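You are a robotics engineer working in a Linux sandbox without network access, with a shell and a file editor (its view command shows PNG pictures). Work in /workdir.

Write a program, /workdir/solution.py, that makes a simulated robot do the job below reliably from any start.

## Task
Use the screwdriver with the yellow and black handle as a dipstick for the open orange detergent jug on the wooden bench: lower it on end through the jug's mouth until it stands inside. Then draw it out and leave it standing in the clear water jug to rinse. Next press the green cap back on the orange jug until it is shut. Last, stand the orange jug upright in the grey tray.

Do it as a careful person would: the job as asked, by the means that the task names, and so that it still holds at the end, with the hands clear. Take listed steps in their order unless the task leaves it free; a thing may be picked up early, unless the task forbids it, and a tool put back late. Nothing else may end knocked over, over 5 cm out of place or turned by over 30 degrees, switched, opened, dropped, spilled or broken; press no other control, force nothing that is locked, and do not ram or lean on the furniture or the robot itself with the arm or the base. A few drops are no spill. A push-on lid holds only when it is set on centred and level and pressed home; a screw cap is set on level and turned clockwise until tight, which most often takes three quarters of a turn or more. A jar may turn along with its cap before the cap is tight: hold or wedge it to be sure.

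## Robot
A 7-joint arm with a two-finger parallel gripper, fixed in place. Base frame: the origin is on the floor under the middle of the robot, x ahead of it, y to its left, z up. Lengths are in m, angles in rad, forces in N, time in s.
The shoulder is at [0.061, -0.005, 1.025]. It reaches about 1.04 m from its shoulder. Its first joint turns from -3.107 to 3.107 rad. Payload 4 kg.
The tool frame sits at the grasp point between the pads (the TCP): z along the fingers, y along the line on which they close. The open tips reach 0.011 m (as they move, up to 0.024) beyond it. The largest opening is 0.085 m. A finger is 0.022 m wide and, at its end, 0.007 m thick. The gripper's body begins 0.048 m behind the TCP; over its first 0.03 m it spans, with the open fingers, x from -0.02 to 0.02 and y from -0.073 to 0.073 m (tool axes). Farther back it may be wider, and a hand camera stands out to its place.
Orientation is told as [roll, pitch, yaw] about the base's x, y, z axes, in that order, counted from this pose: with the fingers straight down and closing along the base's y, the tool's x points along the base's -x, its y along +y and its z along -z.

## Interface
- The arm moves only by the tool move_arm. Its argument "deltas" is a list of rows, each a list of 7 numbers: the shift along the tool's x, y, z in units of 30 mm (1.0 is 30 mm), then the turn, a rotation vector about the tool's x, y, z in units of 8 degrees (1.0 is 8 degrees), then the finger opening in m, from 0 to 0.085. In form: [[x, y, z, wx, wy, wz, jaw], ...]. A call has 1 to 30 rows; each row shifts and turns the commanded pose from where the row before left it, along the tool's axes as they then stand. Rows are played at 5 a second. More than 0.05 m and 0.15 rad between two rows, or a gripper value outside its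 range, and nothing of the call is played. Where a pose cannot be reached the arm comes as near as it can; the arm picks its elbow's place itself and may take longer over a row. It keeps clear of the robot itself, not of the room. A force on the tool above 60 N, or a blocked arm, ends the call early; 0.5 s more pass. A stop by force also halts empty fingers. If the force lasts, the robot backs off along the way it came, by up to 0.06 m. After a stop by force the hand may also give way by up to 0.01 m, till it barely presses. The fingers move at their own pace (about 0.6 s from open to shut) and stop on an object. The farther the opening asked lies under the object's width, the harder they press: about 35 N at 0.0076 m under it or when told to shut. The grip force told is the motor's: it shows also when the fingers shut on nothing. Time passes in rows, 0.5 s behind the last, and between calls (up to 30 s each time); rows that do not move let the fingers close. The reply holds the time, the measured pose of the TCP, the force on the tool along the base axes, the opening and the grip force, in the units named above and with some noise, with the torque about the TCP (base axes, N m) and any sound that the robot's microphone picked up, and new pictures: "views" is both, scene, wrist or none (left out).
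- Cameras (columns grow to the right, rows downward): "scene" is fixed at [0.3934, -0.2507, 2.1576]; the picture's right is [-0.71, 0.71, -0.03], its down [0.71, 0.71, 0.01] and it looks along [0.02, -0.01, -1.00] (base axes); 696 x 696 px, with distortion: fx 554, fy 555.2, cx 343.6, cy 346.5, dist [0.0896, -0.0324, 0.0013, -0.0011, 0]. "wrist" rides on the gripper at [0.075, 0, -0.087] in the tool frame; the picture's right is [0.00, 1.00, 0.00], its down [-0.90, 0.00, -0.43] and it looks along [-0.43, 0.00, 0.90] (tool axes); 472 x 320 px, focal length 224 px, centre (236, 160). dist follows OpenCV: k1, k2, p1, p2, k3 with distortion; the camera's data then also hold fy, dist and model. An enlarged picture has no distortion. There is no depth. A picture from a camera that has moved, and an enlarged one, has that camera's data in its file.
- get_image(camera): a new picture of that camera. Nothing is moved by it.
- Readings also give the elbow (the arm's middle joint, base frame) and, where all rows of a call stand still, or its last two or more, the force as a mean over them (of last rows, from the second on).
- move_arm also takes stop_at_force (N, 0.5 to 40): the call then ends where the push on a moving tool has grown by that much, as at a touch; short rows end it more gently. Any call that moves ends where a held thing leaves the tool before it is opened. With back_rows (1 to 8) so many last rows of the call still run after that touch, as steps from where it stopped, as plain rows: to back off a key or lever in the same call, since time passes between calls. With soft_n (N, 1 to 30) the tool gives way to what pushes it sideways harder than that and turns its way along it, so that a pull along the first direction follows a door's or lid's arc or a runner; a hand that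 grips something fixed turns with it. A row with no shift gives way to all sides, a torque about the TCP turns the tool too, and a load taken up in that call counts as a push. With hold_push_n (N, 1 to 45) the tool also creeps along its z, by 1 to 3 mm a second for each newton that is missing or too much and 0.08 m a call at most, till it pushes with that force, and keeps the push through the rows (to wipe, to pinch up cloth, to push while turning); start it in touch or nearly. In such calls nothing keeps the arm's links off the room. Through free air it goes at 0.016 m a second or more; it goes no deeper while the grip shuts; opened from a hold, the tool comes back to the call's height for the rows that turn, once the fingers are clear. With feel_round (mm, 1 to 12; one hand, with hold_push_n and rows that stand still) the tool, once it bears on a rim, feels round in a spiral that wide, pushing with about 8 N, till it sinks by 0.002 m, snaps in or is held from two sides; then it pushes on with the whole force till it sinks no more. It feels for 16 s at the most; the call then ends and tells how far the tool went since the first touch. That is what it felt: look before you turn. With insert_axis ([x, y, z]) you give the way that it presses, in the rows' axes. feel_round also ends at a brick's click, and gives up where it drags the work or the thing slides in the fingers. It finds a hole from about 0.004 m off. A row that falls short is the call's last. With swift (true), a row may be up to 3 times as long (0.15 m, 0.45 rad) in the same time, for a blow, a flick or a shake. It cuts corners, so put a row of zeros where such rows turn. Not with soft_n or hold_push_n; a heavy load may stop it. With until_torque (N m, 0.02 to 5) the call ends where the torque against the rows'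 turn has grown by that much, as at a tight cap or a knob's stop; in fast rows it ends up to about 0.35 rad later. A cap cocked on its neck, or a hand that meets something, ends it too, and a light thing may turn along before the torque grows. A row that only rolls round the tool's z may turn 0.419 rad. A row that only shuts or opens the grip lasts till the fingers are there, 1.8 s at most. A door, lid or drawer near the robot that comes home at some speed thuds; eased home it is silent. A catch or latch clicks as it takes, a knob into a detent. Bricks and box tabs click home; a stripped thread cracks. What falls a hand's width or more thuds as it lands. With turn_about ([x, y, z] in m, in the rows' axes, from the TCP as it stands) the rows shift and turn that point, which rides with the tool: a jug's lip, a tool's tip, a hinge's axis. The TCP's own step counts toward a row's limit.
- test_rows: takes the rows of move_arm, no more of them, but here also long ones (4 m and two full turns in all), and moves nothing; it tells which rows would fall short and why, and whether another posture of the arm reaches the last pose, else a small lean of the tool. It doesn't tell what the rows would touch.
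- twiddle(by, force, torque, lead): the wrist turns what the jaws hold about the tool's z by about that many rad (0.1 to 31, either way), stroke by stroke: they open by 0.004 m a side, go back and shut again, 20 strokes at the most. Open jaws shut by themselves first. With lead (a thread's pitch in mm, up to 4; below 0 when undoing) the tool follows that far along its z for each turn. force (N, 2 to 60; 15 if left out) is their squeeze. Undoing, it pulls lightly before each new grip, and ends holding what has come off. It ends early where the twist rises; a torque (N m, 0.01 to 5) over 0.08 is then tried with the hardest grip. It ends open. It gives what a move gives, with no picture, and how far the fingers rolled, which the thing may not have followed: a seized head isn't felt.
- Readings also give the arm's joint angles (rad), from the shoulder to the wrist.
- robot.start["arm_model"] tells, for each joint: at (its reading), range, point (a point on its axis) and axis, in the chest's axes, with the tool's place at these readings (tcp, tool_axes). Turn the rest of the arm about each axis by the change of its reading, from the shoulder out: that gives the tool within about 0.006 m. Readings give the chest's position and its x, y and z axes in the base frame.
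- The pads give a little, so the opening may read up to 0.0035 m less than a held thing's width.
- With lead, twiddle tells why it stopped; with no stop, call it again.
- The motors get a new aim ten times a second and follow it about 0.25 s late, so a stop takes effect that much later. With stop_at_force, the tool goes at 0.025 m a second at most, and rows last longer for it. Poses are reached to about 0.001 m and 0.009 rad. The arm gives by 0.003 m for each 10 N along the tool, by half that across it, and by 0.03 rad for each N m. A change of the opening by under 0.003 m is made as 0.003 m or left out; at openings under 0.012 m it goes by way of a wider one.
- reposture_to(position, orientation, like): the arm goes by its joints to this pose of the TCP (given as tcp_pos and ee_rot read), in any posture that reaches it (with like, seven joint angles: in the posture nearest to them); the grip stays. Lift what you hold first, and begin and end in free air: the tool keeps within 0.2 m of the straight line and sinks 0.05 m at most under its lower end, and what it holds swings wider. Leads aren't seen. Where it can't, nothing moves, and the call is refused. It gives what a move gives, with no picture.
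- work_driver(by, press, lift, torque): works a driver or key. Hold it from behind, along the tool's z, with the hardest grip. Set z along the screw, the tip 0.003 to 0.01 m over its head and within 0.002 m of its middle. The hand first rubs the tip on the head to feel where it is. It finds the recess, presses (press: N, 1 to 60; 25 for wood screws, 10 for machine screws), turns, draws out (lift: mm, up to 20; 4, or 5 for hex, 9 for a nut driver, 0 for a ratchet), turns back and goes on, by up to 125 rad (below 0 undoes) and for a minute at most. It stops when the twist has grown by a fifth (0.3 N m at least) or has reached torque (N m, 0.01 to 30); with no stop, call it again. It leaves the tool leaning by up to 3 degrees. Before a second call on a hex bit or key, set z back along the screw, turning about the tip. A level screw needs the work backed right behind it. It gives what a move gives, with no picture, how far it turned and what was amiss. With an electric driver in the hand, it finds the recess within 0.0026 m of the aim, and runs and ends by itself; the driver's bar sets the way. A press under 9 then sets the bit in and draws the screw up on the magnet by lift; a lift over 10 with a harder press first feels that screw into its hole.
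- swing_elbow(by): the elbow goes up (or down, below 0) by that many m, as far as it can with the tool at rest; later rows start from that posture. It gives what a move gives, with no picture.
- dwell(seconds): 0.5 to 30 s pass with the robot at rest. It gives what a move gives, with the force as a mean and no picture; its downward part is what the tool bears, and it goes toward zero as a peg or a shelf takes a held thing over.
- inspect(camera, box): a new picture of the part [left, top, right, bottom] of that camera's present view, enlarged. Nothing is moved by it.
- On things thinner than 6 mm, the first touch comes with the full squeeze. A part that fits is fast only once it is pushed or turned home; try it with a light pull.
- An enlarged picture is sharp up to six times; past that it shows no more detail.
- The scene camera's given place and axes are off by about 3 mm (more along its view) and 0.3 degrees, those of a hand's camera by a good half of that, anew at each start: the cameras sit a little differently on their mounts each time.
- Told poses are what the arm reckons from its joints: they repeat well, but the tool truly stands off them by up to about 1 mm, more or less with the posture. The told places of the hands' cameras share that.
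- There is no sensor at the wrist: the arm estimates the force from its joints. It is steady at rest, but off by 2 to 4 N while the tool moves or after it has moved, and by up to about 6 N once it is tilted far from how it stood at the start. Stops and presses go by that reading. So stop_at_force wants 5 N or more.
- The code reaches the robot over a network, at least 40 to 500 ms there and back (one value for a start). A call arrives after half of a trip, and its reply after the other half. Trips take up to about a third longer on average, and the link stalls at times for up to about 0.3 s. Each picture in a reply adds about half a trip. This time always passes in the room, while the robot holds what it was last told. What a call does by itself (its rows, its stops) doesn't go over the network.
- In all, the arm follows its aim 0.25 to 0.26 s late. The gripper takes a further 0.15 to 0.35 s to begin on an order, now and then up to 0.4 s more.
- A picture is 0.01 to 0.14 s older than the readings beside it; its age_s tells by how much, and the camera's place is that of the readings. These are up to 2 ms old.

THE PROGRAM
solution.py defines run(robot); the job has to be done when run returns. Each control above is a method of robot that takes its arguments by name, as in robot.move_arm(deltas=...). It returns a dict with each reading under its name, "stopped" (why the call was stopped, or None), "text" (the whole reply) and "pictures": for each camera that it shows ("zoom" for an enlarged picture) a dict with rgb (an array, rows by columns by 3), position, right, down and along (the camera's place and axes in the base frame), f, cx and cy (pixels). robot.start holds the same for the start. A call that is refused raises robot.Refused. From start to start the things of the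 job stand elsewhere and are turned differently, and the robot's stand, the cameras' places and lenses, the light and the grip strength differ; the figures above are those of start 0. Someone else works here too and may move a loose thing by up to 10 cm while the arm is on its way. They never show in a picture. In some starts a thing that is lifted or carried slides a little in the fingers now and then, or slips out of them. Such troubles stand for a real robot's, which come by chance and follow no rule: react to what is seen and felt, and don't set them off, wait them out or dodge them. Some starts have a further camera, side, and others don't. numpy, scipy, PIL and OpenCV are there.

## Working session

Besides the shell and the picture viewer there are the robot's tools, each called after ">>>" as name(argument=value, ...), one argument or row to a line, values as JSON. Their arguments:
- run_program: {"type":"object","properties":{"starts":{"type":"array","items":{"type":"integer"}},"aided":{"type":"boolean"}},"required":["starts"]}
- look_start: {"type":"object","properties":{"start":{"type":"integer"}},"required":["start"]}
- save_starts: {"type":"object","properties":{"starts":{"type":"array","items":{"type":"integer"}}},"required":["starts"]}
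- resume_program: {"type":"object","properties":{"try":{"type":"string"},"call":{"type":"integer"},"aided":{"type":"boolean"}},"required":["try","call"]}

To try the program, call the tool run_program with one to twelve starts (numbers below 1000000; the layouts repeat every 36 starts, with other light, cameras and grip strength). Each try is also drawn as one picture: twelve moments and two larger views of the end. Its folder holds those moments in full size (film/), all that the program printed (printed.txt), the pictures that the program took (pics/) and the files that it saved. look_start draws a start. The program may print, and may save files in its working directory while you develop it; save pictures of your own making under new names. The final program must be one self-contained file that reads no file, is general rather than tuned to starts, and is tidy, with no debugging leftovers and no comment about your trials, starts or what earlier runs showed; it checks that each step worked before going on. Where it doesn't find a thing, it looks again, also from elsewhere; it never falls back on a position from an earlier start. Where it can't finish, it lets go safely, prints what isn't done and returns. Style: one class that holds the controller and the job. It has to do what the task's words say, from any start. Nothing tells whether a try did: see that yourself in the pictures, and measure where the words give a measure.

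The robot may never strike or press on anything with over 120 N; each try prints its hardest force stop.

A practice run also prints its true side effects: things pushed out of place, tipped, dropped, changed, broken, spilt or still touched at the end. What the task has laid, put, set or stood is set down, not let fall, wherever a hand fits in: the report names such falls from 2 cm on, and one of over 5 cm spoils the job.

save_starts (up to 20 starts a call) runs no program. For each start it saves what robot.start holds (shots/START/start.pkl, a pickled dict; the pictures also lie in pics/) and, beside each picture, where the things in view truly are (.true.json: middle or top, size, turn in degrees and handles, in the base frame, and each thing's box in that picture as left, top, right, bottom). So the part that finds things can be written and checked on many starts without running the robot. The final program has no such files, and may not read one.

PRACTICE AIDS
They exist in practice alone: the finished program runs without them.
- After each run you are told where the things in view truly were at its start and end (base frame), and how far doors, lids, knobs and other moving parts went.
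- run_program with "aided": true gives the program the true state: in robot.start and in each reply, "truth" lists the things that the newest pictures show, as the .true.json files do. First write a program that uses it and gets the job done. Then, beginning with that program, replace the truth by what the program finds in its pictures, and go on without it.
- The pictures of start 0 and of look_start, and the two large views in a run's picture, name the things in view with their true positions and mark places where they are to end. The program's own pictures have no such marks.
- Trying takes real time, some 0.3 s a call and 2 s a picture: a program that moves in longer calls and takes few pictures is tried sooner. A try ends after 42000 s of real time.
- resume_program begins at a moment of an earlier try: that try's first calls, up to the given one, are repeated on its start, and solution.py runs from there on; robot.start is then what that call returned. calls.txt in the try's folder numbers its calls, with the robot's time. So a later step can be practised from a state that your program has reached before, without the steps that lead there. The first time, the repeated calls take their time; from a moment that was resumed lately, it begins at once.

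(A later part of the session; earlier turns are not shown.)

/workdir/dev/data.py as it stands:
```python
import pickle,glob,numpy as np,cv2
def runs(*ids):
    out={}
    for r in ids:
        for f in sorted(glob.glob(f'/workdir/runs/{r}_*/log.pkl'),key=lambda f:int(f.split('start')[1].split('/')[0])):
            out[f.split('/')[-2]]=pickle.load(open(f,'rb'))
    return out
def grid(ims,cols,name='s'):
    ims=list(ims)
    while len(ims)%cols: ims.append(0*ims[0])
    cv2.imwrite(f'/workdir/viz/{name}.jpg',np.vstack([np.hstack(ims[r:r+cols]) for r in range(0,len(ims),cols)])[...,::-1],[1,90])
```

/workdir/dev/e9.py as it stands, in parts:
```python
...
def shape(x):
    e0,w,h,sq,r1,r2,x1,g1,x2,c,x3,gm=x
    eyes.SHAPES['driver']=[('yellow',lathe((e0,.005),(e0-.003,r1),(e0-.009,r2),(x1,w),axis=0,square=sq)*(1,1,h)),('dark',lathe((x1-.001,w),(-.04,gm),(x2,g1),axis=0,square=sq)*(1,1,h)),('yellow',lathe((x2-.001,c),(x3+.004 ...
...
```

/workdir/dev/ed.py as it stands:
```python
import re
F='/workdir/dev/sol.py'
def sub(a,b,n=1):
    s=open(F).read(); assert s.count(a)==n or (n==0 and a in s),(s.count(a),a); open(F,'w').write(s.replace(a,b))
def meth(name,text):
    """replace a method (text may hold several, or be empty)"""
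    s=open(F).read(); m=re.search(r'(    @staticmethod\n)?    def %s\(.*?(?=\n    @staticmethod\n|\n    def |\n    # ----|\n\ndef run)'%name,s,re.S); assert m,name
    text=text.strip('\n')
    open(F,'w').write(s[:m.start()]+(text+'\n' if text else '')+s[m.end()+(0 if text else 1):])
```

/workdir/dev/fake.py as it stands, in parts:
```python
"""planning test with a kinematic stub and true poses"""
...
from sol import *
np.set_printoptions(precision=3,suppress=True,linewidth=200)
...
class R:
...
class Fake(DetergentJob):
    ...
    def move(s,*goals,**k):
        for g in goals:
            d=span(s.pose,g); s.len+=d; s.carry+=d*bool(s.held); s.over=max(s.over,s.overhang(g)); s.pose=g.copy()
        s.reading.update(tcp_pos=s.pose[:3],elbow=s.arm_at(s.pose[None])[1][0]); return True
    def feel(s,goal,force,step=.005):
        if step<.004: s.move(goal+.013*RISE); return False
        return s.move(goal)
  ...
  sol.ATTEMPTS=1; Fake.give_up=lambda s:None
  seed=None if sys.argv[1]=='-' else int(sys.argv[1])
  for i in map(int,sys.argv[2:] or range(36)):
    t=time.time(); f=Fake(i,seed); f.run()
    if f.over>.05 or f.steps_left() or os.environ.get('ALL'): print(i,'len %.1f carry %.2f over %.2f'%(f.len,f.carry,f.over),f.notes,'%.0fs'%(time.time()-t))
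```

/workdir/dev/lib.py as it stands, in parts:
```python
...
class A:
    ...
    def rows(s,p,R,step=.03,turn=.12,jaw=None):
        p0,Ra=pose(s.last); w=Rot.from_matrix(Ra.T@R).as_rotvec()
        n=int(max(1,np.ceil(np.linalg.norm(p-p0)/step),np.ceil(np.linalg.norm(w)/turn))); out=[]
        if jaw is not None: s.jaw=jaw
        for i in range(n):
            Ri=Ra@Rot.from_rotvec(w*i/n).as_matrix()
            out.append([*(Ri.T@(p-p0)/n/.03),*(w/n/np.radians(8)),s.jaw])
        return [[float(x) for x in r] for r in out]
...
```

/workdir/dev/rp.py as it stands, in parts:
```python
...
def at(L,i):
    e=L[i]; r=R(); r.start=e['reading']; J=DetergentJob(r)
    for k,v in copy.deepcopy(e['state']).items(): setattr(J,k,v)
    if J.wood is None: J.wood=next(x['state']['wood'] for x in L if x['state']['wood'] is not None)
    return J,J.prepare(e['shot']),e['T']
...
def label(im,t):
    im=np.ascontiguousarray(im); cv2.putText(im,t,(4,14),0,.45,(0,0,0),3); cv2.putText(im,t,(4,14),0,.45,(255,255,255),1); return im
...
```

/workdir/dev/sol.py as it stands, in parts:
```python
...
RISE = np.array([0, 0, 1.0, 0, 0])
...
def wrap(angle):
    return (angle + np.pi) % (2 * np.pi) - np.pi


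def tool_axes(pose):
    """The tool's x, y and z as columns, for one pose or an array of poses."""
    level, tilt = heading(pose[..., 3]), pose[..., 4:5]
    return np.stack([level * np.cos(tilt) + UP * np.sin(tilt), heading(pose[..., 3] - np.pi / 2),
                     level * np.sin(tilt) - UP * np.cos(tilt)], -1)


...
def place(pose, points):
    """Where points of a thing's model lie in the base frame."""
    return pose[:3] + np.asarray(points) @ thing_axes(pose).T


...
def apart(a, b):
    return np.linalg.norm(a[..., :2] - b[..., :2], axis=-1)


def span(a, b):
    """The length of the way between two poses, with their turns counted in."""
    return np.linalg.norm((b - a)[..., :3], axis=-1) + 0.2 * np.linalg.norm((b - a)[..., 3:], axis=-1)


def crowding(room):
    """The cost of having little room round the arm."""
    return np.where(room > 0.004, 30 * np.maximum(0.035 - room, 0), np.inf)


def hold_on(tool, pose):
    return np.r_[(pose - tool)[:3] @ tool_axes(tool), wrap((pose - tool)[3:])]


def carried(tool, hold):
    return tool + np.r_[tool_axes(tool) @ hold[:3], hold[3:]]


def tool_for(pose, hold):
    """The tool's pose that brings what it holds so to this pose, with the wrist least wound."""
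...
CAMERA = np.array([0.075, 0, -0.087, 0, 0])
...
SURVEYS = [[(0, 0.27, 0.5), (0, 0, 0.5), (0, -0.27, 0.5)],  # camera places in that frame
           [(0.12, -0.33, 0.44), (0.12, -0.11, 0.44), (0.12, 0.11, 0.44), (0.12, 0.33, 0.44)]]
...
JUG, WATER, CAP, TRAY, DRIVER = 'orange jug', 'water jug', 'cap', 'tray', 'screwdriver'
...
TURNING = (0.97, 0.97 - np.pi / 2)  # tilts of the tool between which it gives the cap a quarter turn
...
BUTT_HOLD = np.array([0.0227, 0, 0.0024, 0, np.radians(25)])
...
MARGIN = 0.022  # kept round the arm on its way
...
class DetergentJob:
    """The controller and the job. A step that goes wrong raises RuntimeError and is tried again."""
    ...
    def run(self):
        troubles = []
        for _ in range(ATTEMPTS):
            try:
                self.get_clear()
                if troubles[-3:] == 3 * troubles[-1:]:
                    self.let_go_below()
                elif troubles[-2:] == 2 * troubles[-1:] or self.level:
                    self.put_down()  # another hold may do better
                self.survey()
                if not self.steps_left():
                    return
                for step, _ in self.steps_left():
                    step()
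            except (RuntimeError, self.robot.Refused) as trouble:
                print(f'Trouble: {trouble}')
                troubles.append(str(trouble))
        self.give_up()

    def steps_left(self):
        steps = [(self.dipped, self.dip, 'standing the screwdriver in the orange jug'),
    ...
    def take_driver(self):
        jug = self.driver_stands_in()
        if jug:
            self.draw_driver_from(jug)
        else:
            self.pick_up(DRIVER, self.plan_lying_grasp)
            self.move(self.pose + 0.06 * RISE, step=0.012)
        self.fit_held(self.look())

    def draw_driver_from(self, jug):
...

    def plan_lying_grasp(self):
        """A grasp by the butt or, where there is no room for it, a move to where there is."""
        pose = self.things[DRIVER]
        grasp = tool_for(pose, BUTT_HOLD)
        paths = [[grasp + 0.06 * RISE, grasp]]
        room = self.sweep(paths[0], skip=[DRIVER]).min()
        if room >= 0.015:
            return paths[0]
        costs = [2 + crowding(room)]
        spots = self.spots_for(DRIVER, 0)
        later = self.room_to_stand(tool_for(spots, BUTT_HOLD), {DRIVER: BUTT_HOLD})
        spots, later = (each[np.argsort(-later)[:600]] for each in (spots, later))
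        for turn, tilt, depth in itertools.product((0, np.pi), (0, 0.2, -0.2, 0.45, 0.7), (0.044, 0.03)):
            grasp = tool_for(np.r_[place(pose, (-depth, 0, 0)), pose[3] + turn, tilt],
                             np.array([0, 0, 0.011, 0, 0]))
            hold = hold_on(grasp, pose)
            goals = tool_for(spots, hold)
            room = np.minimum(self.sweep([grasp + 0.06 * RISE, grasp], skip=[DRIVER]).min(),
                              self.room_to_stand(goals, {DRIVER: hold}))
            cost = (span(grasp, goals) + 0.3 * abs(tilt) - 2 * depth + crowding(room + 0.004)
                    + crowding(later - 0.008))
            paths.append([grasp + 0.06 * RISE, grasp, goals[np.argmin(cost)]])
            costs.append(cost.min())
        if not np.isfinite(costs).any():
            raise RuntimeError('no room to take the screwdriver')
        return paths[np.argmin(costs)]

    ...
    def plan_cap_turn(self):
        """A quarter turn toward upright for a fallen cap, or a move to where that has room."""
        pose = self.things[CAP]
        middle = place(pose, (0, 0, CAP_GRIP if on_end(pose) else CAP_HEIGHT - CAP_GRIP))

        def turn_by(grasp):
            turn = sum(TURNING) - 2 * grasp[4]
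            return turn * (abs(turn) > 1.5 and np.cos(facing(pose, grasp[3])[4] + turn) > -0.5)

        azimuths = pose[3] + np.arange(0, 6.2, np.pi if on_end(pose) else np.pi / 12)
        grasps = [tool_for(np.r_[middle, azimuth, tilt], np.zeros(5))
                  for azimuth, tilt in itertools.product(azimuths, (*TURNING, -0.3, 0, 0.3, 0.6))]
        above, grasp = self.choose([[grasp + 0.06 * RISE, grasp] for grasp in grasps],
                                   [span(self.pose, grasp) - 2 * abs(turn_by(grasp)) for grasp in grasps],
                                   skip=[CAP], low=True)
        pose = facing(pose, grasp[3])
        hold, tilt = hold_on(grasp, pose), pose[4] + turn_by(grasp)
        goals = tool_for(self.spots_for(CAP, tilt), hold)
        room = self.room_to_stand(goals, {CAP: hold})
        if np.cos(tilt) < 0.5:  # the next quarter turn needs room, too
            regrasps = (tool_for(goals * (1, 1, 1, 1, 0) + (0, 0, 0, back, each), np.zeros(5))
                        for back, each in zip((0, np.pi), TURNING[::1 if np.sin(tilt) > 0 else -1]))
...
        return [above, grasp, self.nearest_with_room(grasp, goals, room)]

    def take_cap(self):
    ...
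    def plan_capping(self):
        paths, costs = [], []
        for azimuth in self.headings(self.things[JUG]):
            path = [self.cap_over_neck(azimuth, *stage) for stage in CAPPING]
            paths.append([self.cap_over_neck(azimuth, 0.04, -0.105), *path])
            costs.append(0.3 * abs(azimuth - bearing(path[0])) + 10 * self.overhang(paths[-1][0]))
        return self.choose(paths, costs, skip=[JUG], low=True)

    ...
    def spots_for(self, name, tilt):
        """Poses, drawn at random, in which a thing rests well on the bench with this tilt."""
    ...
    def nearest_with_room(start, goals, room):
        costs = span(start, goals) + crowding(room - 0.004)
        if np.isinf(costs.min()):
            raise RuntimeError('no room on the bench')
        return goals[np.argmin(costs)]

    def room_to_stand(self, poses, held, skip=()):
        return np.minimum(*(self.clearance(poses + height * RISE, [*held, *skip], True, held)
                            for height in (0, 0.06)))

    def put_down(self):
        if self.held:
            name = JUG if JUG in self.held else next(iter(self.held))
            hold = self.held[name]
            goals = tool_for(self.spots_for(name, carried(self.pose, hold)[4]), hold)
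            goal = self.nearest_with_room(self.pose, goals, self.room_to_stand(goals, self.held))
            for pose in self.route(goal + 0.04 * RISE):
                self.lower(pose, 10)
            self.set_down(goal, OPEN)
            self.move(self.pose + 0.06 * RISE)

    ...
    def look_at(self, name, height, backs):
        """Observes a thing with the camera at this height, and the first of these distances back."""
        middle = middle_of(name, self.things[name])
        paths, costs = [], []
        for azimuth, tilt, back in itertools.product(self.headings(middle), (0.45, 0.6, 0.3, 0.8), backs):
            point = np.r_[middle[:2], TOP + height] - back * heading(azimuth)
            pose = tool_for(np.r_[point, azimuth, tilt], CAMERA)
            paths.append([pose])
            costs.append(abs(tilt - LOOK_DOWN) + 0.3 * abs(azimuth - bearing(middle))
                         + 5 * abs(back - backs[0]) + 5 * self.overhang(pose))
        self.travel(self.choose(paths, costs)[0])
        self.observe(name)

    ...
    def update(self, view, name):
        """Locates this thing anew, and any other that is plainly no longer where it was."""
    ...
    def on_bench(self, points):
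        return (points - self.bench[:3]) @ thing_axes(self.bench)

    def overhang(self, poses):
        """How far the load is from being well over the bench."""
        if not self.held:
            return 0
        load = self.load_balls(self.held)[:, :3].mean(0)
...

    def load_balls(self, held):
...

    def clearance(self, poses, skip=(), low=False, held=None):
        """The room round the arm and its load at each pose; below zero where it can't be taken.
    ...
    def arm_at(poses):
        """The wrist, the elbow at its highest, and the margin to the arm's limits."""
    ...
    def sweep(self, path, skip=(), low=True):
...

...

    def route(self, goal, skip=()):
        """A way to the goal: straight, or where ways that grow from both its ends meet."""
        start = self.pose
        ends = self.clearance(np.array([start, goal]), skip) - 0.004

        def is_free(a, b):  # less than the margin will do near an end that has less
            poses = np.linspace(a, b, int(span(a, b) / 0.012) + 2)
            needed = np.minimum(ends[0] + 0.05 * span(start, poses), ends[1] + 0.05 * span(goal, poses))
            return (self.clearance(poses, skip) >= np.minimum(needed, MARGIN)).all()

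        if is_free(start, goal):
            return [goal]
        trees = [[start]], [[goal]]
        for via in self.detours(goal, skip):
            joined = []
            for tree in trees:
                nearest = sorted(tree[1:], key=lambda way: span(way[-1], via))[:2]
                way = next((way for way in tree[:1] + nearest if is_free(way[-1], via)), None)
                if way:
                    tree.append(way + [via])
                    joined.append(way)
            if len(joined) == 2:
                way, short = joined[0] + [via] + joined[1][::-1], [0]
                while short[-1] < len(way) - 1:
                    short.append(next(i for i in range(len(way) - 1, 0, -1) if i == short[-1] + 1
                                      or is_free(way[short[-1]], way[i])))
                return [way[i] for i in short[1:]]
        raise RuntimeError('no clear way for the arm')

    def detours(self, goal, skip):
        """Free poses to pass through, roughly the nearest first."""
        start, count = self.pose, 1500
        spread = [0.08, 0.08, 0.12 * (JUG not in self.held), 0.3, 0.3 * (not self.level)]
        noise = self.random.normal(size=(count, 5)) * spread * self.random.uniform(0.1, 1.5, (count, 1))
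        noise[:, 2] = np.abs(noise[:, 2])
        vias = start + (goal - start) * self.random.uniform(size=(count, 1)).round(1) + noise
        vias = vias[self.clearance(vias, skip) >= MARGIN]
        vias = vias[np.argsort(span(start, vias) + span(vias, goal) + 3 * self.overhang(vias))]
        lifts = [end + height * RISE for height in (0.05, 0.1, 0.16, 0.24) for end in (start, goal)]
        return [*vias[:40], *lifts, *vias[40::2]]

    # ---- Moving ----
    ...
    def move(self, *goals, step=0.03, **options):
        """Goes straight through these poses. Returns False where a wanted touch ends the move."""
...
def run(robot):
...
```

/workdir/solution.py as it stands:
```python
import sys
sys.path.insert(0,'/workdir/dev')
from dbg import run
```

```bash
cd /workdir/dev; cp sol.py sol_v2.py; cat > p1.py <<'E'
from ed import *
meth('overhang','''
    def hazard(self, poses):
        """How bad it would be to lose the load there: near an edge, high up or over the tray."""
        if not self.held:
            return np.zeros(poses.shape[:-1])
        load = poses[..., :3] + tool_axes(poses) @ self.load_balls(self.held)[:, :3].mean(0)
        inward, aside, height = np.moveaxis(self.on_bench(load), -1, 0)
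        edge = np.maximum(np.minimum(inward, 0.52 - np.abs(aside)), 0)
        return (np.exp(-edge / (0.01 + 0.25 * np.abs(height))) + height
                + 0.4 * (apart(load, self.things[TRAY]) < 0.11))

    def burden(self, a, b):
        """The length of the way between two poses, counted longer for its hazard."""
        return span(a, b) * (1 + 12 * self.hazard(np.linspace(a, b, 7)).mean(0))
''')
sub("10 * self.overhang(paths[-1][0])","1.5 * self.hazard(paths[-1][0])")
sub("5 * self.overhang(pose))","self.hazard(pose))")
meth('route','''
    def route(self, goal, skip=()):
        """A way to the goal: straight, or where ways that grow from both its ends meet."""
        start = self.pose
        ends = self.clearance(np.array([start, goal]), skip) - 0.004

        def is_free(a, b):  # less than the margin will do near an end that has less
            poses = np.linspace(a, b, int(span(a, b) / 0.012) + 2)
            needed = np.minimum(ends[0] + 0.05 * span(start, poses), ends[1] + 0.05 * span(goal, poses))
            return (self.clearance(poses, skip) >= np.minimum(needed, MARGIN)).all()

        def shortened(way):
            for i, j in itertools.combinations(range(len(way)), 2):
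                part = np.array(way[i:j + 1])
                if (j > i + 1 and self.burden(way[i], way[j]) < 1.1 * self.burden(part[:-1], part[1:]).sum()
                        and is_free(way[i], way[j])):
                    return shortened(way[:i + 1] + way[j:])
            return way

        if not self.held and is_free(start, goal):
            return [goal]
        trees = [[start]], [[goal]]
        for via in self.detours(goal, skip):
            joined = []
            for tree in trees:
                nearest = sorted(tree[1:], key=lambda way: span(way[-1], via))[:2]
                way = next((way for way in tree[:1] + nearest if is_free(way[-1], via)), None)
                if way:
                    tree.append(way + [via])
                    joined.append(way)
            if len(joined) == 2:
                return shortened(joined[0] + [via] + joined[1][::-1])[1:]
        raise RuntimeError('no clear way for the arm')
''')
meth('detours','''
    def detours(self, goal, skip):
        """Free poses to pass through, roughly the best first."""
        start, count = self.pose, 2000
        spread = [0.08, 0.08, 0.12 * (JUG not in self.held), 0.3, 0.3 * (not self.level)]
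        noise = self.random.normal(size=(count, 5)) * spread * self.random.uniform(0, 1.5, (count, 1))
        vias = start + (goal - start) * self.random.uniform(size=(count, 5)) + noise
        vias = np.vstack([start, vias[self.clearance(vias, skip) >= MARGIN]])
        vias = vias[np.argsort(self.burden(start[None], vias) + self.burden(vias, goal[None]))]
        lifts = [end + height * RISE for height in (0.05, 0.1, 0.16, 0.24) for end in (start, goal)]
        return [*vias[:100], start, *lifts, *vias[100::2]]
''')
meth('plan_lying_grasp','''
    def plan_lying_grasp(self):
        """A grasp by the butt or, where there is no room for it, a move to where there is."""
        pose = self.things[DRIVER]
        grasp = tool_for(pose, BUTT_HOLD)
        room = self.sweep([grasp + 0.06 * RISE, grasp], skip=[DRIVER]).min()
        if room >= 0.015:
            return [grasp + 0.06 * RISE, grasp]
        moves = [(3 + crowding(room), [grasp])]
        spots = self.spots_for(DRIVER, 0)
        later = self.room_to_stand(tool_for(spots, BUTT_HOLD), {DRIVER: BUTT_HOLD})
        spots, later = (each[np.argsort(-later)[:600]] for each in (spots, later))
        worth = crowding(later - 0.008) + 5 * np.maximum(0.1 - self.on_bench(spots[:, :3])[:, 0], 0)
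        for turn, tilt, depth in itertools.product((0, np.pi), (0, 0.2, -0.2, 0.45, 0.7), (0.044, 0.03)):
            grasp = tool_for(np.r_[place(pose, (-depth, 0, 0)), pose[3] + turn, tilt],
                             np.array([0, 0, 0.011, 0, 0]))
            room = self.sweep([grasp + 0.06 * RISE, grasp], skip=[DRIVER]).min()
            if room > 0:
                cost, goal = self.best_shift(DRIVER, grasp, hold_on(grasp, pose), spots, worth)
                moves.append((cost + 0.3 * abs(tilt) - 2 * depth + crowding(room + 0.004), [grasp, goal]))
        cost, path = min(moves, key=lambda move: move[0])
        if np.isinf(cost):
            raise RuntimeError('no room to take the screwdriver')
        return [path[0] + 0.06 * RISE, *path]
''')
meth('nearest_with_room','''
    def best_shift(self, name, start, hold, spots, costs=0):
        """The cost and the tool's pose of the best of these spots; a low, straight way is liked."""
        goals = tool_for(spots, hold)
        costs = costs + span(start, goals) + crowding(self.room_to_stand(goals, {name: hold}))
        for i in np.argsort(costs)[:60]:
            way = np.linspace(start, goals[i], 25) + 0.04 * RISE
            if self.clearance(way, [name], True, {name: hold}).min() > MARGIN:
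                costs[i] -= 1
                break
        return costs.min(), goals[np.argmin(costs)]
''')
sub('''        goals = tool_for(self.spots_for(CAP, tilt), hold)
        room = self.room_to_stand(goals, {CAP: hold})
        if np.cos(tilt) < 0.5:  # the next quarter turn needs room, too
            regrasps = (tool_for(goals * (1, 1, 1, 1, 0) + (0, 0, 0, back, each), np.zeros(5))
                        for back, each in zip((0, np.pi), TURNING[::1 if np.sin(tilt) > 0 else -1]))
            room = np.minimum(room, np.max([self.room_to_stand(each, {}, [CAP]) for each in regrasps], 0))
        return [above, grasp, self.nearest_with_room(grasp, goals, room)]
''','''        spots, later = self.spots_for(CAP, tilt), 0
        if np.cos(tilt) < 0.5:  # the next quarter turn needs room, too
            level = tool_for(spots, hold) * (1, 1, 1, 1, 0)
            regrasps = [tool_for(level + (0, 0, 0, back, each), np.zeros(5))
                        for back, each in zip((0, np.pi), TURNING[::1 if np.sin(tilt) > 0 else -1])]
            later = crowding(np.max([self.room_to_stand(each, {}, [CAP]) for each in regrasps], 0))
        cost, goal = self.best_shift(CAP, grasp, hold, spots, later)
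        if np.isinf(cost):
            raise RuntimeError('no room to turn the cap')
        return [above, grasp, goal]
''')
sub('''            goals = tool_for(self.spots_for(name, carried(self.pose, hold)[4]), hold)
            goal = self.nearest_with_room(self.pose, goals, self.room_to_stand(goals, self.held))
''','''            spots = self.spots_for(name, carried(self.pose, hold)[4])
            cost, goal = self.best_shift(name, self.pose, hold, spots)
            if np.isinf(cost):
                raise RuntimeError(f'no room to put the {name} down')
''')
sub("            self.move(self.pose + 0.06 * RISE, step=0.012)\n        self.fit_held","            self.move(self.pose + 0.04 * RISE, step=0.012)\n        self.fit_held")
sub("        self.move(self.pose + 0.06 * RISE, step=0.012)\n\n    def cap_over","        self.move(self.pose + 0.04 * RISE, step=0.012)\n\n    def cap_over")
E
python p1.py; python - <<'E'
s=open('/workdir/dev/fake.py').read()
s=s.replace("s.over=max(s.over,s.overhang(g)); ","s.track(g); ")
s=s.replace("    def feel(s,","""    def track(s,g):
        if not s.held: s.since=0; return
        if JUG in s.held: return
        n=int(span(s.pose,g)/.01)+1
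        for p in np.linspace(s.pose,g,n+1)[1:]:
            s.since=getattr(s,'since',0)+span(s.pose,g)/n
            load=p[:3]+tool_axes(p)@s.load_balls(s.held)[:,:3].mean(0); x,y,h=s.on_bench(load)
            s.tr=getattr(s,'tr',[])+[(s.since,x,h,CAP in s.held,s.dipped)]
    def feel(s,""")
s=s.replace("    t=time.time(); f=Fake(i,seed); f.run()\n","    t=time.time(); f=Fake(i,seed); f.run(); TR+=f.tr\n").replace("  seed=None if","  TR=[]; seed=None if")
s+="""  TR=np.array(TR,float); r=np.exp(-np.maximum(TR[:,1],0)/(.01+.25*TR[:,2]))
  for nm,m in (('drv',TR[:,4]==0),('drv2',(TR[:,4]==1)&(TR[:,3]==0)),('cap',TR[:,3]==1)):
    e=m&(TR[:,0]<.25); print(nm,'len %.2f'%(m.sum()*.01/36),'risk all %.2f early %.2f'%(r[m].mean(),r[e].mean()),'h early %.3f'%TR[e,2].mean(),'off %.3f'%(TR[m,1]<.02).mean())
"""
s=s.replace("import os,sys,json,time,numpy as np,cam,sol\nfrom sol import *","import os,sys,json,time,numpy as np,cam,importlib\nsol=importlib.import_module(os.environ.get('SOL','sol')); globals().update(vars(sol)|{'__name__':__name__})")
open('/workdir/dev/fake.py','w').write(s)
E
(SOL=sol_v2 timeout 560 python fake.py - > /tmp/f1.txt 2>&1 &) ; time ALL=1 timeout 560 python fake.py - | cut -c1-130; echo ---; cat /tmp/f1.txt
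```

```text
0 len 9.8 carry 4.42 over 0.00 ['shift 0.11 t0.0', '2via'] 4s
1 len 9.6 carry 4.35 over 0.00 [] 2s
2 len 10.3 carry 4.92 over 0.00 ['3via'] 3s
3 len 10.2 carry 4.54 over 0.00 [] 2s
4 len 11.1 carry 4.94 over 0.00 ['shift 0.22 t-0.2', '3via'] 4s
5 len 12.2 carry 5.41 over 0.00 ['shift 0.26 t0.0', '3via', '3via'] 5s
6 len 11.5 carry 5.02 over 0.00 ['shift 0.44 t0.0', '3via', '2via', '2via'] 5s
7 len 10.4 carry 4.42 over 0.00 ['shift 0.37 t0.2'] 6s
8 len 10.8 carry 4.99 over 0.00 ['shift 0.06 t0.0', '3via'] 4s
9 len 10.8 carry 5.39 over 0.00 ['2via', '2via', '3via'] 2s
10 len 11.4 carry 5.18 over 0.00 ['shift 0.21 t0.0', '3via', '2via'] 4s
11 len 10.9 carry 4.40 over 0.00 ['shift 0.06 t0.5', '2via'] 5s
12 len 10.7 carry 4.90 over 0.00 ['shift 0.36 t0.0', '2via', '2via', '2via'] 5s
13 len 10.9 carry 5.17 over 0.00 ['shift 0.32 t0.0', '3via'] 4s
14 len 11.2 carry 5.41 over 0.00 ['shift 0.29 t-0.2', '3via', '2via', 'plan_cap_grasp 9', '4via'] 6s
15 len 9.8 carry 4.64 over 0.00 [] 3s
16 len 11.4 carry 5.01 over 0.00 ['shift 0.32 t0.7', '2via'] 4s
17 len 9.2 carry 4.12 over 0.00 ['2via'] 3s
18 len 9.4 carry 4.10 over 0.00 [] 2s
19 len 11.0 carry 4.53 over 0.00 ['shift 0.35 t0.0'] 6s
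20 len 11.5 carry 4.93 over 0.00 ['shift 0.26 t0.5', '2via', '2via'] 4s
21 len 9.7 carry 3.99 over 0.00 ['shift 0.09 t0.0'] 4s
22 len 9.2 carry 4.12 over 0.00 [] 2s
23 len 10.0 carry 4.23 over 0.00 ['shift 0.18 t0.0'] 5s
24 len 10.5 carry 4.88 over 0.00 ['shift 0.38 t-0.2', '2via'] 4s
25 len 11.1 carry 4.65 over 0.00 ['shift 0.09 t-0.2', '2via', '2via', '2via'] 7s
26 len 11.2 carry 5.28 over 0.00 ['shift 0.14 t0.0', '3via', '4via', '2via'] 5s
27 len 10.0 carry 4.62 over 0.00 ['shift 0.40 t0.2', '2via'] 4s
28 len 8.8 carry 3.96 over 0.00 [] 3s
29 len 9.7 carry 4.42 over 0.00 [] 2s
30 len 11.3 carry 5.05 over 0.00 ['shift 0.35 t0.0', '3via'] 5s
31 len 10.6 carry 4.69 over 0.00 ['shift 0.12 t0.0', '2via'] 6s
32 len 9.2 carry 4.17 over 0.00 [] 2s
33 len 10.8 carry 5.02 over 0.00 ['shift 0.23 t0.0'] 5s
34 len 10.2 carry 3.88 over 0.00 ['shift 0.11 t0.2'] 6s
35 len 10.3 carry 4.61 over 0.00 ['2via'] 2s
drv len 1.79 risk all 0.11 early 0.03 h early 0.061 off 0.021
drv2 len 1.57 risk all 0.17 early 0.11 h early 0.204 off 0.000
cap len 1.01 risk all 0.08 early 0.04 h early 0.075 off 0.000
---
drv len 1.70 risk all 0.31 early 0.10 h early 0.081 off 0.109
drv2 len 1.47 risk all 0.28 early 0.11 h early 0.204 off 0.005
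cap len 0.81 risk all 0.17 early 0.14 h early 0.116 off 0.002
real	2m26.561s
user	2m19.248s
sys	0m6.190s
```

```bash
cd /workdir/dev; cat > d40.py <<'E'
from rp import *
import cam
P=np.array([[*cam.start(i)['tcp_pos'],*cam.start(i)['ee_rot'],cam.start(i)['joint angles'][6]] for i in [*range(36),40]]); print(P.min(0),P.max(0)); print(P[4],P[-1],np.sort(P[:,6]))
g=np.random.default_rng(1); bad=0
for k in range(150):
    r=R(); r.start=cam.start(40); tcp=g.uniform((.28,-.22,1.18),(.45,.22,1.32))
    b=np.arctan2(tcp[1],tcp[0]-.06); roll=wrap(np.pi-b)
    r.start.update(tcp_pos=tcp); r.start['joint angles'][6]=roll; J=DetergentJob(r)
    goal=tool_for(np.r_[place(J.bench,SURVEYS[0])[0],J.bench[3],.52],CAMERA)
    try: w=J.route(goal)
    except RuntimeError: bad+=1; print(J.pose,J.clearance(J.pose[None]),J.arm_at(J.pose[None])[2])
print(bad)
E
(timeout 560 python fake.py 1 > /tmp/f1.txt 2>&1 &) ; timeout 500 python d40.py; sleep 100; cat /tmp/f1.txt
```

```text
[-0.052 -0.376  1.236 -0.002 -0.004 -0.003 -2.927] [0.377 0.034 1.267 0.002 0.002 0.004 2.681]
[ 0.207 -0.313  1.236  0.002  0.     0.002 -1.96 ] [ 0.34  -0.161  1.267  0.     0.     0.    -2.56 ] [-2.927 -2.88  -2.841 -2.731 -2.674 -2.597 -2.569 -2.564 -2.56  -2.508 -2.457 -2.447 -2.224 -2.023 -1.96  -1.929 -1.866 -1.824 -1.796 -1.794 -1.703 -1.698 -1.684 -1.649 -1.625 -1.573 -1.567 -1.546 -1.536 -1.536 -1.522
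 -1.396 -1.302 -1.229  2.618  2.656  2.681]
0
```

```bash
cd /workdir/dev; sed -i 's/tcp=g.uniform((.28,-.22,1.18),(.45,.22,1.32))/a,rad,z=g.uniform((-2.3,.27,1.18),(.7,.42,1.32)); tcp=np.array([.06,0,z])+rad*heading(a)/; s/range(150)/range(400)/' d40.py; timeout 500 python d40.py | tail -12; cat /tmp/f1.txt
```

```text
[-0.052 -0.376  1.236 -0.002 -0.004 -0.003 -2.927] [0.377 0.034 1.267 0.002 0.002 0.004 2.681]
[ 0.207 -0.313  1.236  0.002  0.     0.002 -1.96 ] [ 0.34  -0.161  1.267  0.     0.     0.    -2.56 ] [-2.927 -2.88  -2.841 -2.731 -2.674 -2.597 -2.569 -2.564 -2.56  -2.508 -2.457 -2.447 -2.224 -2.023 -1.96  -1.929 -1.866 -1.824 -1.796 -1.794 -1.703 -1.698 -1.684 -1.649 -1.625 -1.573 -1.567 -1.546 -1.536 -1.536 -1.522
 -1.396 -1.302 -1.229  2.618  2.656  2.681]
0
drv len 1.78 risk all 0.12 early 0.03 h early 0.060 off 0.023
drv2 len 1.55 risk all 0.17 early 0.11 h early 0.205 off 0.000
cap len 1.00 risk all 0.08 early 0.04 h early 0.077 off 0.000
```

```bash
cd /workdir/dev; cat > p1.py <<'E'
from ed import *
sub('''                troubles.append(str(trouble))
''','''                troubles.append(str(trouble))
                if troubles[-5:] == 5 * troubles[-1:]:
                    break
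''')
E
python p1.py; cat > x5.py <<'E'
"""practice only: lets go of the load at random moments, to try the recovery"""
from dbg import *
import dbg
class X(Dbg):
    todo=None; left=None
    def take(s,*n,**k):
        super().take(*n,**k)
        if s.todo is None:
            s.g=np.random.default_rng(int(abs(s.bench[0])*1e6)); s.todo={'dip','cap','jug','rinse'}
        ph='jug' if JUG in n else 'cap' if CAP in n else 'rinse' if s.dipped else 'dip'
        s.left=None
        if ph in s.todo and not k.get('level',False) or ph=='jug' and ph in s.todo:
            s.todo.discard(ph); s.left=int(s.g.integers(*{'dip':(8,22),'rinse':(12,70),'cap':(7,24),'jug':(12,40)}[ph])); s.ph=ph
    def play(s,rows,views='none',**k):
        if s.held and s.left is not None and views=='none' and rows[0][6]==0:
            if s.left<len(rows):
                n=s.left; s.left=None
                r=super().play(rows[:n]+[r[:6]+[s.reading['grip_width']+.012] for r in rows[n:n+4]],views,**k)
                r['stopped']='the held thing left the tool'; print('drop',s.ph,'at',s.on_bench(np.array(r['tcp_pos']))); return r
            s.left-=len(rows)
        return super().play(rows,views,**k)
def run(robot): dbg.run(robot,X)
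E
printf "import sys\nsys.path.insert(0,'/workdir/dev')\nfrom x5 import run\n" > ../solution.py
```

```text
(no output)
```

>>> run_program(
  starts=[40,43,44,45,46,47],
  aided=true,
)

```text
start 40: the program ran to its end; ended at 553 s after 230 calls; force stops 0; side effects: none; picture: runs/021_start40/film.png
truly, at the start (base frame, m): flat screwdriver middle [0.191, -0.573, 0.895], turned -135.0 degrees; detergent jug middle [0.299, -0.435, 0.962], turned 130.0 degrees; water jug middle [0.049, -0.758, 0.955], turned 160.0 degrees; odds and ends tray middle [0.638, -0.297, 0.895], turned 140.0 degrees; detergent jug cap middle [0.445, -0.332, 0.899], turned 135.0 degrees
truly, at the end (base frame, m): flat screwdriver middle [0.056, -0.793, 0.987], turned 60.0 degrees; detergent jug middle [0.629, -0.293, 0.966], turned 143.0 degrees; water jug middle [0.049, -0.758, 0.955], turned 160.0 degrees; odds and ends tray middle [0.638, -0.297, 0.895], turned 140.0 degrees
truly, parts that move: wire nuts drawer slides from 0 (shut) to 105 (open) mm: 0 at the start, 0 to 0 on the way, 0 at the end; long screws drawer slides from 0 (shut) to 105 (open) mm: 0 at the start, 0 to 0 on the way, 0 at the end; felt pads drawer slides from 0 (shut) to 105 (open) mm: -0 at the start, -0 to -0 on the way, -0 at the end; tap seals drawer slides from 0 (shut) to 105 (open) mm: 0 at the start, 0 to 0 on the way, 0 at the end; cable clips drawer slides from 0 (shut) to 105 (open) mm: -0 at the start, -0 to -0 on the way, -0 at the end; dowels drawer slides from 0 (shut) to 105 (open) mm: 0 at the start, 0 to 0 on the way, 0 at the end; wall plugs drawer slides from 0 (shut) to 105 (open) mm: -0 at the start, -0 to -0 on the way, -0 at the end; hose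 washers drawer slides from 0 (shut) to 105 (open) mm: 0 at the start, 0 to 0 on the way, 0 at the end
drop dip at [ 0.221 -0.142  0.23 ]
83 Trouble: the screwdriver slipped from the fingers
drop rinse at [ 0.085 -0.048  0.363]
225 Trouble: the screwdriver slipped from the fingers
drop cap at [0.118 0.108 0.07 ]
352 Trouble: the cap slipped from the fingers
drop jug at [0.179 0.171 0.215]
472 Trouble: the cap and the orange jug slipped from the fingers

start 43: the program ran to its end; ended at 214 s after 94 calls; force stops 0; side effects: none; picture: runs/021_start43/film.png
truly, at the start (base frame, m): flat screwdriver middle [0.24, -0.595, 0.895], turned -135.0 degrees; detergent jug middle [0.424, -0.484, 0.962], turned 110.0 degrees; water jug middle [0.132, -0.751, 0.955], turned 143.0 degrees; odds and ends tray middle [0.708, -0.357, 0.895], turned -52.0 degrees
truly, at the end (base frame, m): flat screwdriver middle [0.376, -0.754, 0.895], turned 54.0 degrees; detergent jug middle [0.424, -0.484, 0.962], turned 110.0 degrees; water jug middle [0.132, -0.751, 0.955], turned 143.0 degrees; odds and ends tray middle [0.708, -0.357, 0.895], turned -52.0 degrees; wall filler tub middle [0.488, -0.844, 1.111], turned -136.0 degrees; hammer middle [0.565, -0.666, 0.896], turned -132.0 degrees; picture hooks box middle [0.41, -0.92, 1.126], turned -134.0 degrees; dry lube can middle [0.548, -0.776, 1.156], turned -144.0 degrees; gray shop rag middle [0.333, -0.873, 0.881], its own corners [[0.31, -0.747, 0.884], [0.209, -0.892, 0.881], [0.354, -0.994, 0.881], [0.455, -0.849, 0.881]], 100% lying open; wood glue bottle middle [0.608, -0.723, 1.151], turned -137.0 degrees; thread seal bottle middle [0.349, -0.981, 1.131], turned -132.0 degrees; sandpaper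 drawer middle [0.302, -0.656, 0.75], slid to 0.0 (shut 0.0, open 0.32); end caps drawer middle [0.687, -0.604, 1.084], slid to 0.0 (shut 0.0, open 0.105); brass screws drawer middle [0.687, -0.604, 1.154], slid to 0.0 (shut 0.0, open 0.105); hose washer middle [0.669, -0.584, 1.211], turned -139.0 degrees; hose washers drawer middle [0.687, -0.604, 1.224], slid to 0.0 (shut 0.0, open 0.105)
truly, parts that move: sandpaper drawer slides from 0 (shut) to 320 (open) mm: 0 at the start, 0 to 0 on the way, 0 at the end; end caps drawer slides from 0 (shut) to 105 (open) mm: 0 at the start, 0 to 0 on the way, 0 at the end; brass screws drawer slides from 0 (shut) to 105 (open) mm: 0 at the start, 0 to 0 on the way, 0 at the end; hose washers drawer slides from 0 (shut) to 105 (open) mm: 0 at the start, 0 to 0 on the way, 0 at the end; wall plugs drawer slides from 0 (shut) to 105 (open) mm: -0 at the start, -0 to -0 on the way, -0 at the end; machine bolts drawer slides from 0 (shut) to 105 (open) mm: 0 at the start, 0 to 0 on the way, 0 at the end; wire nuts drawer slides from 0 (shut) to 105 (open) mm: 0 at the start, 0 to 0 on the way, 0 at the end; hex nuts drawer slides from 0 (shut) to 105 (open) mm: 0 at the start, 0 to 0 on the way, 0 at the end
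drop dip at [ 0.072 -0.144  0.238]
79 Trouble: the screwdriver slipped from the fingers
110 Trouble: no room to take the screwdriver
136 Trouble: no room to take the screwdriver
162 Trouble: no room to take the screwdriver
187 Trouble: no room to take the screwdriver
212 Trouble: no room to take the screwdriver
214 Not done: standing the screwdriver in the orange jug
214 Not done: standing the screwdriver in the water jug
214 Not done: pressing the cap shut
214 Not done: standing the orange jug in the tray

start 44: the program ran to its end; ended at 287 s after 139 calls; force stops 0; side effects: flat screwdriver on the floor; picture: runs/021_start44/film.png
truly, at the start (base frame, m): flat screwdriver middle [0.281, -0.496, 0.895], turned 169.0 degrees; detergent jug middle [0.442, -0.363, 0.962], turned 124.0 degrees; water jug middle [0.138, -0.656, 0.955], turned -125.0 degrees; odds and ends tray middle [0.781, -0.209, 0.895], turned -12.0 degrees; detergent jug cap middle [0.475, -0.235, 0.899], turned 135.0 degrees
truly, at the end (base frame, m): flat screwdriver middle [0.419, -0.08, 0.007], turned 173.0 degrees; detergent jug middle [0.442, -0.363, 0.962], turned 124.0 degrees; water jug middle [0.138, -0.656, 0.955], turned -125.0 degrees; odds and ends tray middle [0.781, -0.209, 0.895], turned -12.0 degrees; felt pad middle [0.854, -0.328, 1.211], turned -132.0 degrees; wire nut middle [0.799, -0.384, 1.219], turned -140.0 degrees; dowel middle [0.853, -0.33, 1.144], turned -127.0 degrees; cable clip middle [0.797, -0.385, 1.144], turned -126.0 degrees; long screw middle [0.853, -0.329, 1.284], turned -143.0 degrees; machine bolt middle [0.799, -0.384, 1.286], turned -134.0 degrees; cup hook middle [0.909, -0.274, 1.211], turned -132.0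 degrees; tap seal middle [0.741, -0.441, 1.211], turned -139.0 degrees; wing nut middle [0.907, -0.276, 1.145], turned -133.0 degrees; felt pads drawer middle [0.872, -0.348, 1.224], slid to -0.0 (shut 0.0, open 0.105); wire nuts drawer middle [0.817, -0.403, 1.224], slid to 0.0 (shut 0.0, open 0.105); bumper middle [0.743, -0.439, 1.141], turned -127.0 degrees
truly, parts that move: machine bolts drawer slides from 0 (shut) to 105 (open) mm: 0 at the start, 0 to 0 on the way, 0 at the end; wall plugs drawer slides from 0 (shut) to 105 (open) mm: -0 at the start, -0 to -0 on the way, -0 at the end; hose washers drawer slides from 0 (shut) to 105 (open) mm: 0 at the start, 0 to 0 on the way, 0 at the end; sandpaper drawer slides from 0 (shut) to 320 (open) mm: 0 at the start, 0 to 0 on the way, 0 at the end; end caps drawer slides from 0 (shut) to 105 (open) mm: 0 at the start, 0 to 0 on the way, 0 at the end; brass screws drawer slides from 0 (shut) to 105 (open) mm: 0 at the start, 0 to 0 on the way, 0 at the end; spacers drawer slides from 0 (shut) to 105 (open) mm: -0 at the start, -0 to -0 on the way, -0 at the end; driver drawer slides from 0 (shut) to 320 (open) mm: 0 at the start, 0 to 0 on the way, 0 at the end
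41 Trouble: the screwdriver slipped from the fingers
drop dip at [ 0.13  -0.115  0.154]
110 Trouble: the screwdriver slipped from the fingers
143 Trouble: not seen: screwdriver
178 Trouble: not seen: screwdriver
211 Trouble: not seen: screwdriver
248 Trouble: not seen: screwdriver
280 Trouble: not seen: screwdriver
287 Not done: standing the screwdriver in the orange jug
287 Not done: standing the screwdriver in the water jug
287 Not done: pressing the cap shut
287 Not done: standing the orange jug in the tray

start 45: the program ran to its end; ended at 471 s after 212 calls; force stops 0; side effects: none; picture: runs/021_start45/film.png
truly, at the start (base frame, m): flat screwdriver middle [0.257, -0.42, 0.895], turned -19.0 degrees; detergent jug middle [0.394, -0.273, 0.962], turned 97.0 degrees; water jug middle [0.071, -0.59, 0.955], turned 107.0 degrees; odds and ends tray middle [0.762, -0.172, 0.895], turned -146.0 degrees; detergent jug cap middle [0.54, -0.168, 0.899], turned 135.0 degrees; hose washer middle [0.598, -0.513, 1.211], turned -139.0 degrees; hose washers drawer middle [0.616, -0.533, 1.224], slid to 0.0 (shut 0.0, open 0.105); wall plugs drawer middle [0.616, -0.533, 1.294], slid to -0.0 (shut 0.0, open 0.105); shelf pins drawer middle [0.672, -0.478, 1.224], slid to 0.0 (shut 0.0, open 0.105)
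truly, at the end (base frame, m): flat screwdriver middle [0.059, -0.636, 0.986], turned 66.0 degrees; detergent jug middle [0.756, -0.157, 0.966], turned 72.0 degrees; water jug middle [0.071, -0.59, 0.955], turned 107.0 degrees; odds and ends tray middle [0.762, -0.172, 0.895], turned -146.0 degrees
truly, parts that move: hose washers drawer slides from 0 (shut) to 105 (open) mm: 0 at the start, 0 to 0 on the way, 0 at the end; wall plugs drawer slides from 0 (shut) to 105 (open) mm: -0 at the start, -0 to -0 on the way, -0 at the end; shelf pins drawer slides from 0 (shut) to 105 (open) mm: 0 at the start, 0 to 0 on the way, 0 at the end; machine bolts drawer slides from 0 (shut) to 105 (open) mm: 0 at the start, 0 to 0 on the way, 0 at the end; wire nuts drawer slides from 0 (shut) to 105 (open) mm: 0 at the start, 0 to 0 on the way, 0 at the end; hex nuts drawer slides from 0 (shut) to 105 (open) mm: -0 at the start, -0 to -0 on the way, -0 at the end; tap seals drawer slides from 0 (shut) to 105 (open) mm: 0 at the start, 0 to 0 on the way, 0 at the end; long screws drawer slides from 0 (shut) to 105 (open) mm: 0 at the start, 0 to 0 on the way, 0 at the end
drop dip at [ 0.166 -0.148  0.238]
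44 Trouble: the screwdriver slipped from the fingers
drop rinse at [0.078 0.067 0.363]
170 Trouble: the screwdriver slipped from the fingers
drop cap at [0.187 0.173 0.087]
284 Trouble: the cap slipped from the fingers
drop jug at [0.183 0.262 0.217]
398 Trouble: the cap and the orange jug slipped from the fingers

start 46: the program ran to its end; ended at 542 s after 238 calls; force stops 0; side effects: none; picture: runs/021_start46/film.png
truly, at the start (base frame, m): flat screwdriver middle [0.185, -0.578, 0.895], turned -135.0 degrees; detergent jug middle [0.375, -0.466, 0.962], turned -28.0 degrees; water jug middle [0.064, -0.74, 0.955], turned 135.0 degrees; odds and ends tray middle [0.712, -0.292, 0.895], turned 76.0 degrees; detergent jug cap middle [0.44, -0.338, 0.899], turned 135.0 degrees
truly, at the end (base frame, m): flat screwdriver middle [0.075, -0.78, 0.989], turned 109.0 degrees; detergent jug middle [0.72, -0.286, 0.966], turned 61.0 degrees; water jug middle [0.064, -0.74, 0.955], turned 135.0 degrees; odds and ends tray middle [0.712, -0.292, 0.895], turned 76.0 degrees
truly, parts that move: machine bolts drawer slides from 0 (shut) to 105 (open) mm: 0 at the start, 0 to 0 on the way, 0 at the end; wire nuts drawer slides from 0 (shut) to 105 (open) mm: 0 at the start, 0 to 0 on the way, 0 at the end; hex nuts drawer slides from 0 (shut) to 105 (open) mm: 0 at the start, 0 to 0 on the way, 0 at the end; tap seals drawer slides from 0 (shut) to 105 (open) mm: 0 at the start, 0 to 0 on the way, 0 at the end; long screws drawer slides from 0 (shut) to 105 (open) mm: 0 at the start, 0 to 0 on the way, 0 at the end; felt pads drawer slides from 0 (shut) to 105 (open) mm: -0 at the start, -0 to -0 on the way, -0 at the end; cable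 clips drawer slides from 0 (shut) to 105 (open) mm: -0 at the start, -0 to -0 on the way, -0 at the end; wall plugs drawer slides from 0 (shut) to 105 (open) mm: -0 at the start, -0 to -0 on the way, -0 at the end
drop dip at [ 0.132 -0.213  0.13 ]
86 Trouble: the screwdriver slipped from the fingers
drop rinse at [ 0.143 -0.147  0.357]
219 Trouble: the screwdriver slipped from the fingers
drop cap at [0.128 0.043 0.074]
352 Trouble: the cap slipped from the fingers
drop jug at [0.21  0.105 0.216]
468 Trouble: the cap and the orange jug slipped from the fingers

start 47: the program ran to its end; ended at 652 s after 263 calls; force stops 0; side effects: jug tipped; picture: runs/021_start47/film.png
truly, at the start (base frame, m): flat screwdriver middle [0.182, -0.511, 0.895], turned -135.0 degrees; detergent jug middle [0.363, -0.488, 0.962], turned 28.0 degrees; water jug middle [0.035, -0.662, 0.955], turned 38.0 degrees; odds and ends tray middle [0.631, -0.286, 0.895], turned 53.0 degrees; detergent jug cap middle [0.437, -0.27, 0.899], turned 135.0 degrees
truly, at the end (base frame, m): flat screwdriver middle [0.022, -0.698, 0.989], turned 108.0 degrees; detergent jug middle [0.529, -0.515, 0.931], turned -40.0 degrees; water jug middle [0.035, -0.662, 0.955], turned 38.0 degrees; odds and ends tray middle [0.631, -0.286, 0.895], turned 53.0 degrees; pillar candle middle [0.787, 0.154, 0.98], turned -45.0 degrees; pillar candle middle [0.861, 0.08, 0.98], turned -45.0 degrees; pillar candle middle [0.712, 0.228, 0.98], turned -45.0 degrees; pillar candle middle [0.935, 0.005, 0.98], turned -45.0 degrees; stray wall plug middle [0.827, -0.304, 0.885], turned 135.0 degrees; stray hex nut middle [0.778, -0.354, 0.884], turned 135.0 degrees
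truly, parts that move: large plugs drawer slides from 0 (shut) to 105 (open) mm: 0 at the start, 0 to 0 on the way, 0 at the end; sandpaper drawer slides from 0 (shut) to 320 (open) mm: 0 at the start, 0 to 0 on the way, 0 at the end; driver drawer slides from 0 (shut) to 320 (open) mm: 0 at the start, 0 to 0 on the way, 0 at the end; end caps drawer slides from 0 (shut) to 105 (open) mm: 0 at the start, 0 to 0 on the way, 0 at the end; spacers drawer slides from 0 (shut) to 105 (open) mm: -0 at the start, -0 to -0 on the way, -0 at the end; brass screws drawer slides from 0 (shut) to 105 (open) mm: 0 at the start, 0 to 0 on the way, 0 at the end
78 Trouble: the screwdriver slipped from the fingers
drop rinse at [ 0.186 -0.106  0.363]
181 Trouble: the screwdriver slipped from the fingers
214 Trouble: 0.42926563022041797 is not a number from -0.4 to 0.4
323 Trouble: the cap slipped from the fingers
drop jug at [0.241 0.152 0.216]
440 Trouble: the cap and the orange jug slipped from the fingers
482 Trouble: not seen: orange jug, cap
522 Trouble: not seen: orange jug, cap
563 Trouble: not seen: orange jug, cap
604 Trouble: not seen: orange jug, cap
644 Trouble: not seen: orange jug, cap
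652 Not done: standing the orange jug in the tray
```

```bash
cd /workdir/dev; grep -B4 -A3 "0.4292" ../runs/021_start47/log.txt | cut -c1-200; grep -B3 "left the tool" ../runs/021_start4[47]/log.txt | cut -d: -f2- | cut -c1-200 | grep -v "^--"; python - <<'E'
from rp import *
L=load('021_start47')
print([(i,np.round(e['reading']['joint angles'],1).tolist(),e['reading']['elbow'][2]) for i,e in enumerate(L) if 190<e['reading']['time_s']<250][3:9])
i=[i for i,e in enumerate(L) if e['reading']['time_s']>441][0]; print(i)
ims=[label(L[j]['shot']['rgb'].copy(),str(j)) for j in (i,i+1,i+5)]
L=load('021_start43'); i=[i for i,e in enumerate(L) if e['reading']['time_s']>80][0]
ims+=[label(L[j]['shot']['rgb'].copy(),str(j)) for j in (i+1,i+2,i+3)]
S=L[i+4]['state']; J,v,T=at(L,i+4); print({n:(J.on_bench(p[:3]),round(np.degrees(wrap(p[3]-J.bench[3])))) for n,p in J.things.items()},i+4)
grid(ims,3)
E
```

```text
205   loc cap True [ 0.436 -0.268  0.88   0.     0.   ] moved [1 0 0]
205   loc screwdriver True [ 0.343 -0.48   1.093  1.323  1.444] moved [   3   15 -169] err [ 1  4 -2] -48
210  grip 0.065 0.0651 0.1
214  mv rinse/stand_driver_in/take_driver/draw_driver_from/approach/travel [ 0.365 -0.397  1.097 -1.823  1.261] 1 err [0 0 0] [-3.1, 1.4, 0.2] 0.0651 
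214 TROUBLE Trouble: 0.42926563022041797 is not a number from -0.4 to 0.4
214 CLEAR ['standing the screwdriver in the water jug', 'pressing the cap shut', 'standing the orange jug in the tray']
216  grip 0.085 0.0851 0.1
219  mv survey/travel [ 0.461 -0.071  1.267 -0.783  0.52 ] 1 err [-1  0  2] [-2.2, -1.4, 0.6] 0.0851 
../runs/021_start44/log.txt-33   loc screwdriver True [ 0.383 -0.517  0.895  6.1    0.   ] moved [1 0 0] err [ 0 -2  0] 0
../runs/021_start44/log.txt-36  mv dip/stand_driver_in/take_driver/pick_up/lower [ 0.34  -0.509  0.906 -0.195  0.   ] 1 err [ 0 -1  0] [-0.3, -1.0, -1.5] 0.0652 
../runs/021_start44/log.txt-38  grip 0 0.0337 22.5
39 STOP stopped in row 5: the held thing left the tool; the commanded pose is now the measured one
../runs/021_start47/log.txt-69   loc screwdriver True [ 0.271 -0.349  0.895  0.863  0.   ] moved [-1 -2  0] err [-2  0  0] -1
../runs/021_start47/log.txt-72  mv dip/stand_driver_in/take_driver/pick_up/lower [ 0.258 -0.364  0.907  0.87  -0.436] 1 err [ 0  0 -1] [-1.1, 0.3, 3.2] 0.0651 
../runs/021_start47/log.txt-74  grip 0 0.032 39.2
76 STOP stopped in row 4: the held thing left the tool; the commanded pose is now the measured one
../runs/021_start47/log.txt-318  grip 0 0.072 39.7
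../runs/021_start47/log.txt-319 PIC 30 shut_jug/take_cap
../runs/021_start47/log.txt-319   held cap [-10   0  22] -25.8 -0.1 err [-1  0 -1] true tilt 0
321 STOP stopped in row 4: the held thing left the tool; the commanded pose is now the measured one
[(20, [1.9, 0.1, 2.1, 1.3, 0.2, 1.5, -0.6], 1.4402), (21, [1.6, 0.3, 2.9, 1.5, -0.3, 1.5, 0.5], 1.426), (22, [0.8, -0.1, 2.6, 1.2, -0.4, 1.6, 1.0], 1.4421), (23, [0.5, 0.6, 1.2, 2.0, 1.0, 0.8, -2.0], 1.3571)]
46
{'orange jug': (array([ 0.165, -0.056,  0.   ]), 155), 'tray': (array([0.255, 0.246, 0.   ]), 173), 'water jug': (array([ 0.153, -0.443,  0.   ]), -172), 'cap': (array([0.102, 0.094, 0.   ]), 45), 'screwdriver': (array([ 0.317, -0.376,  0.015]), -78)} 12
```

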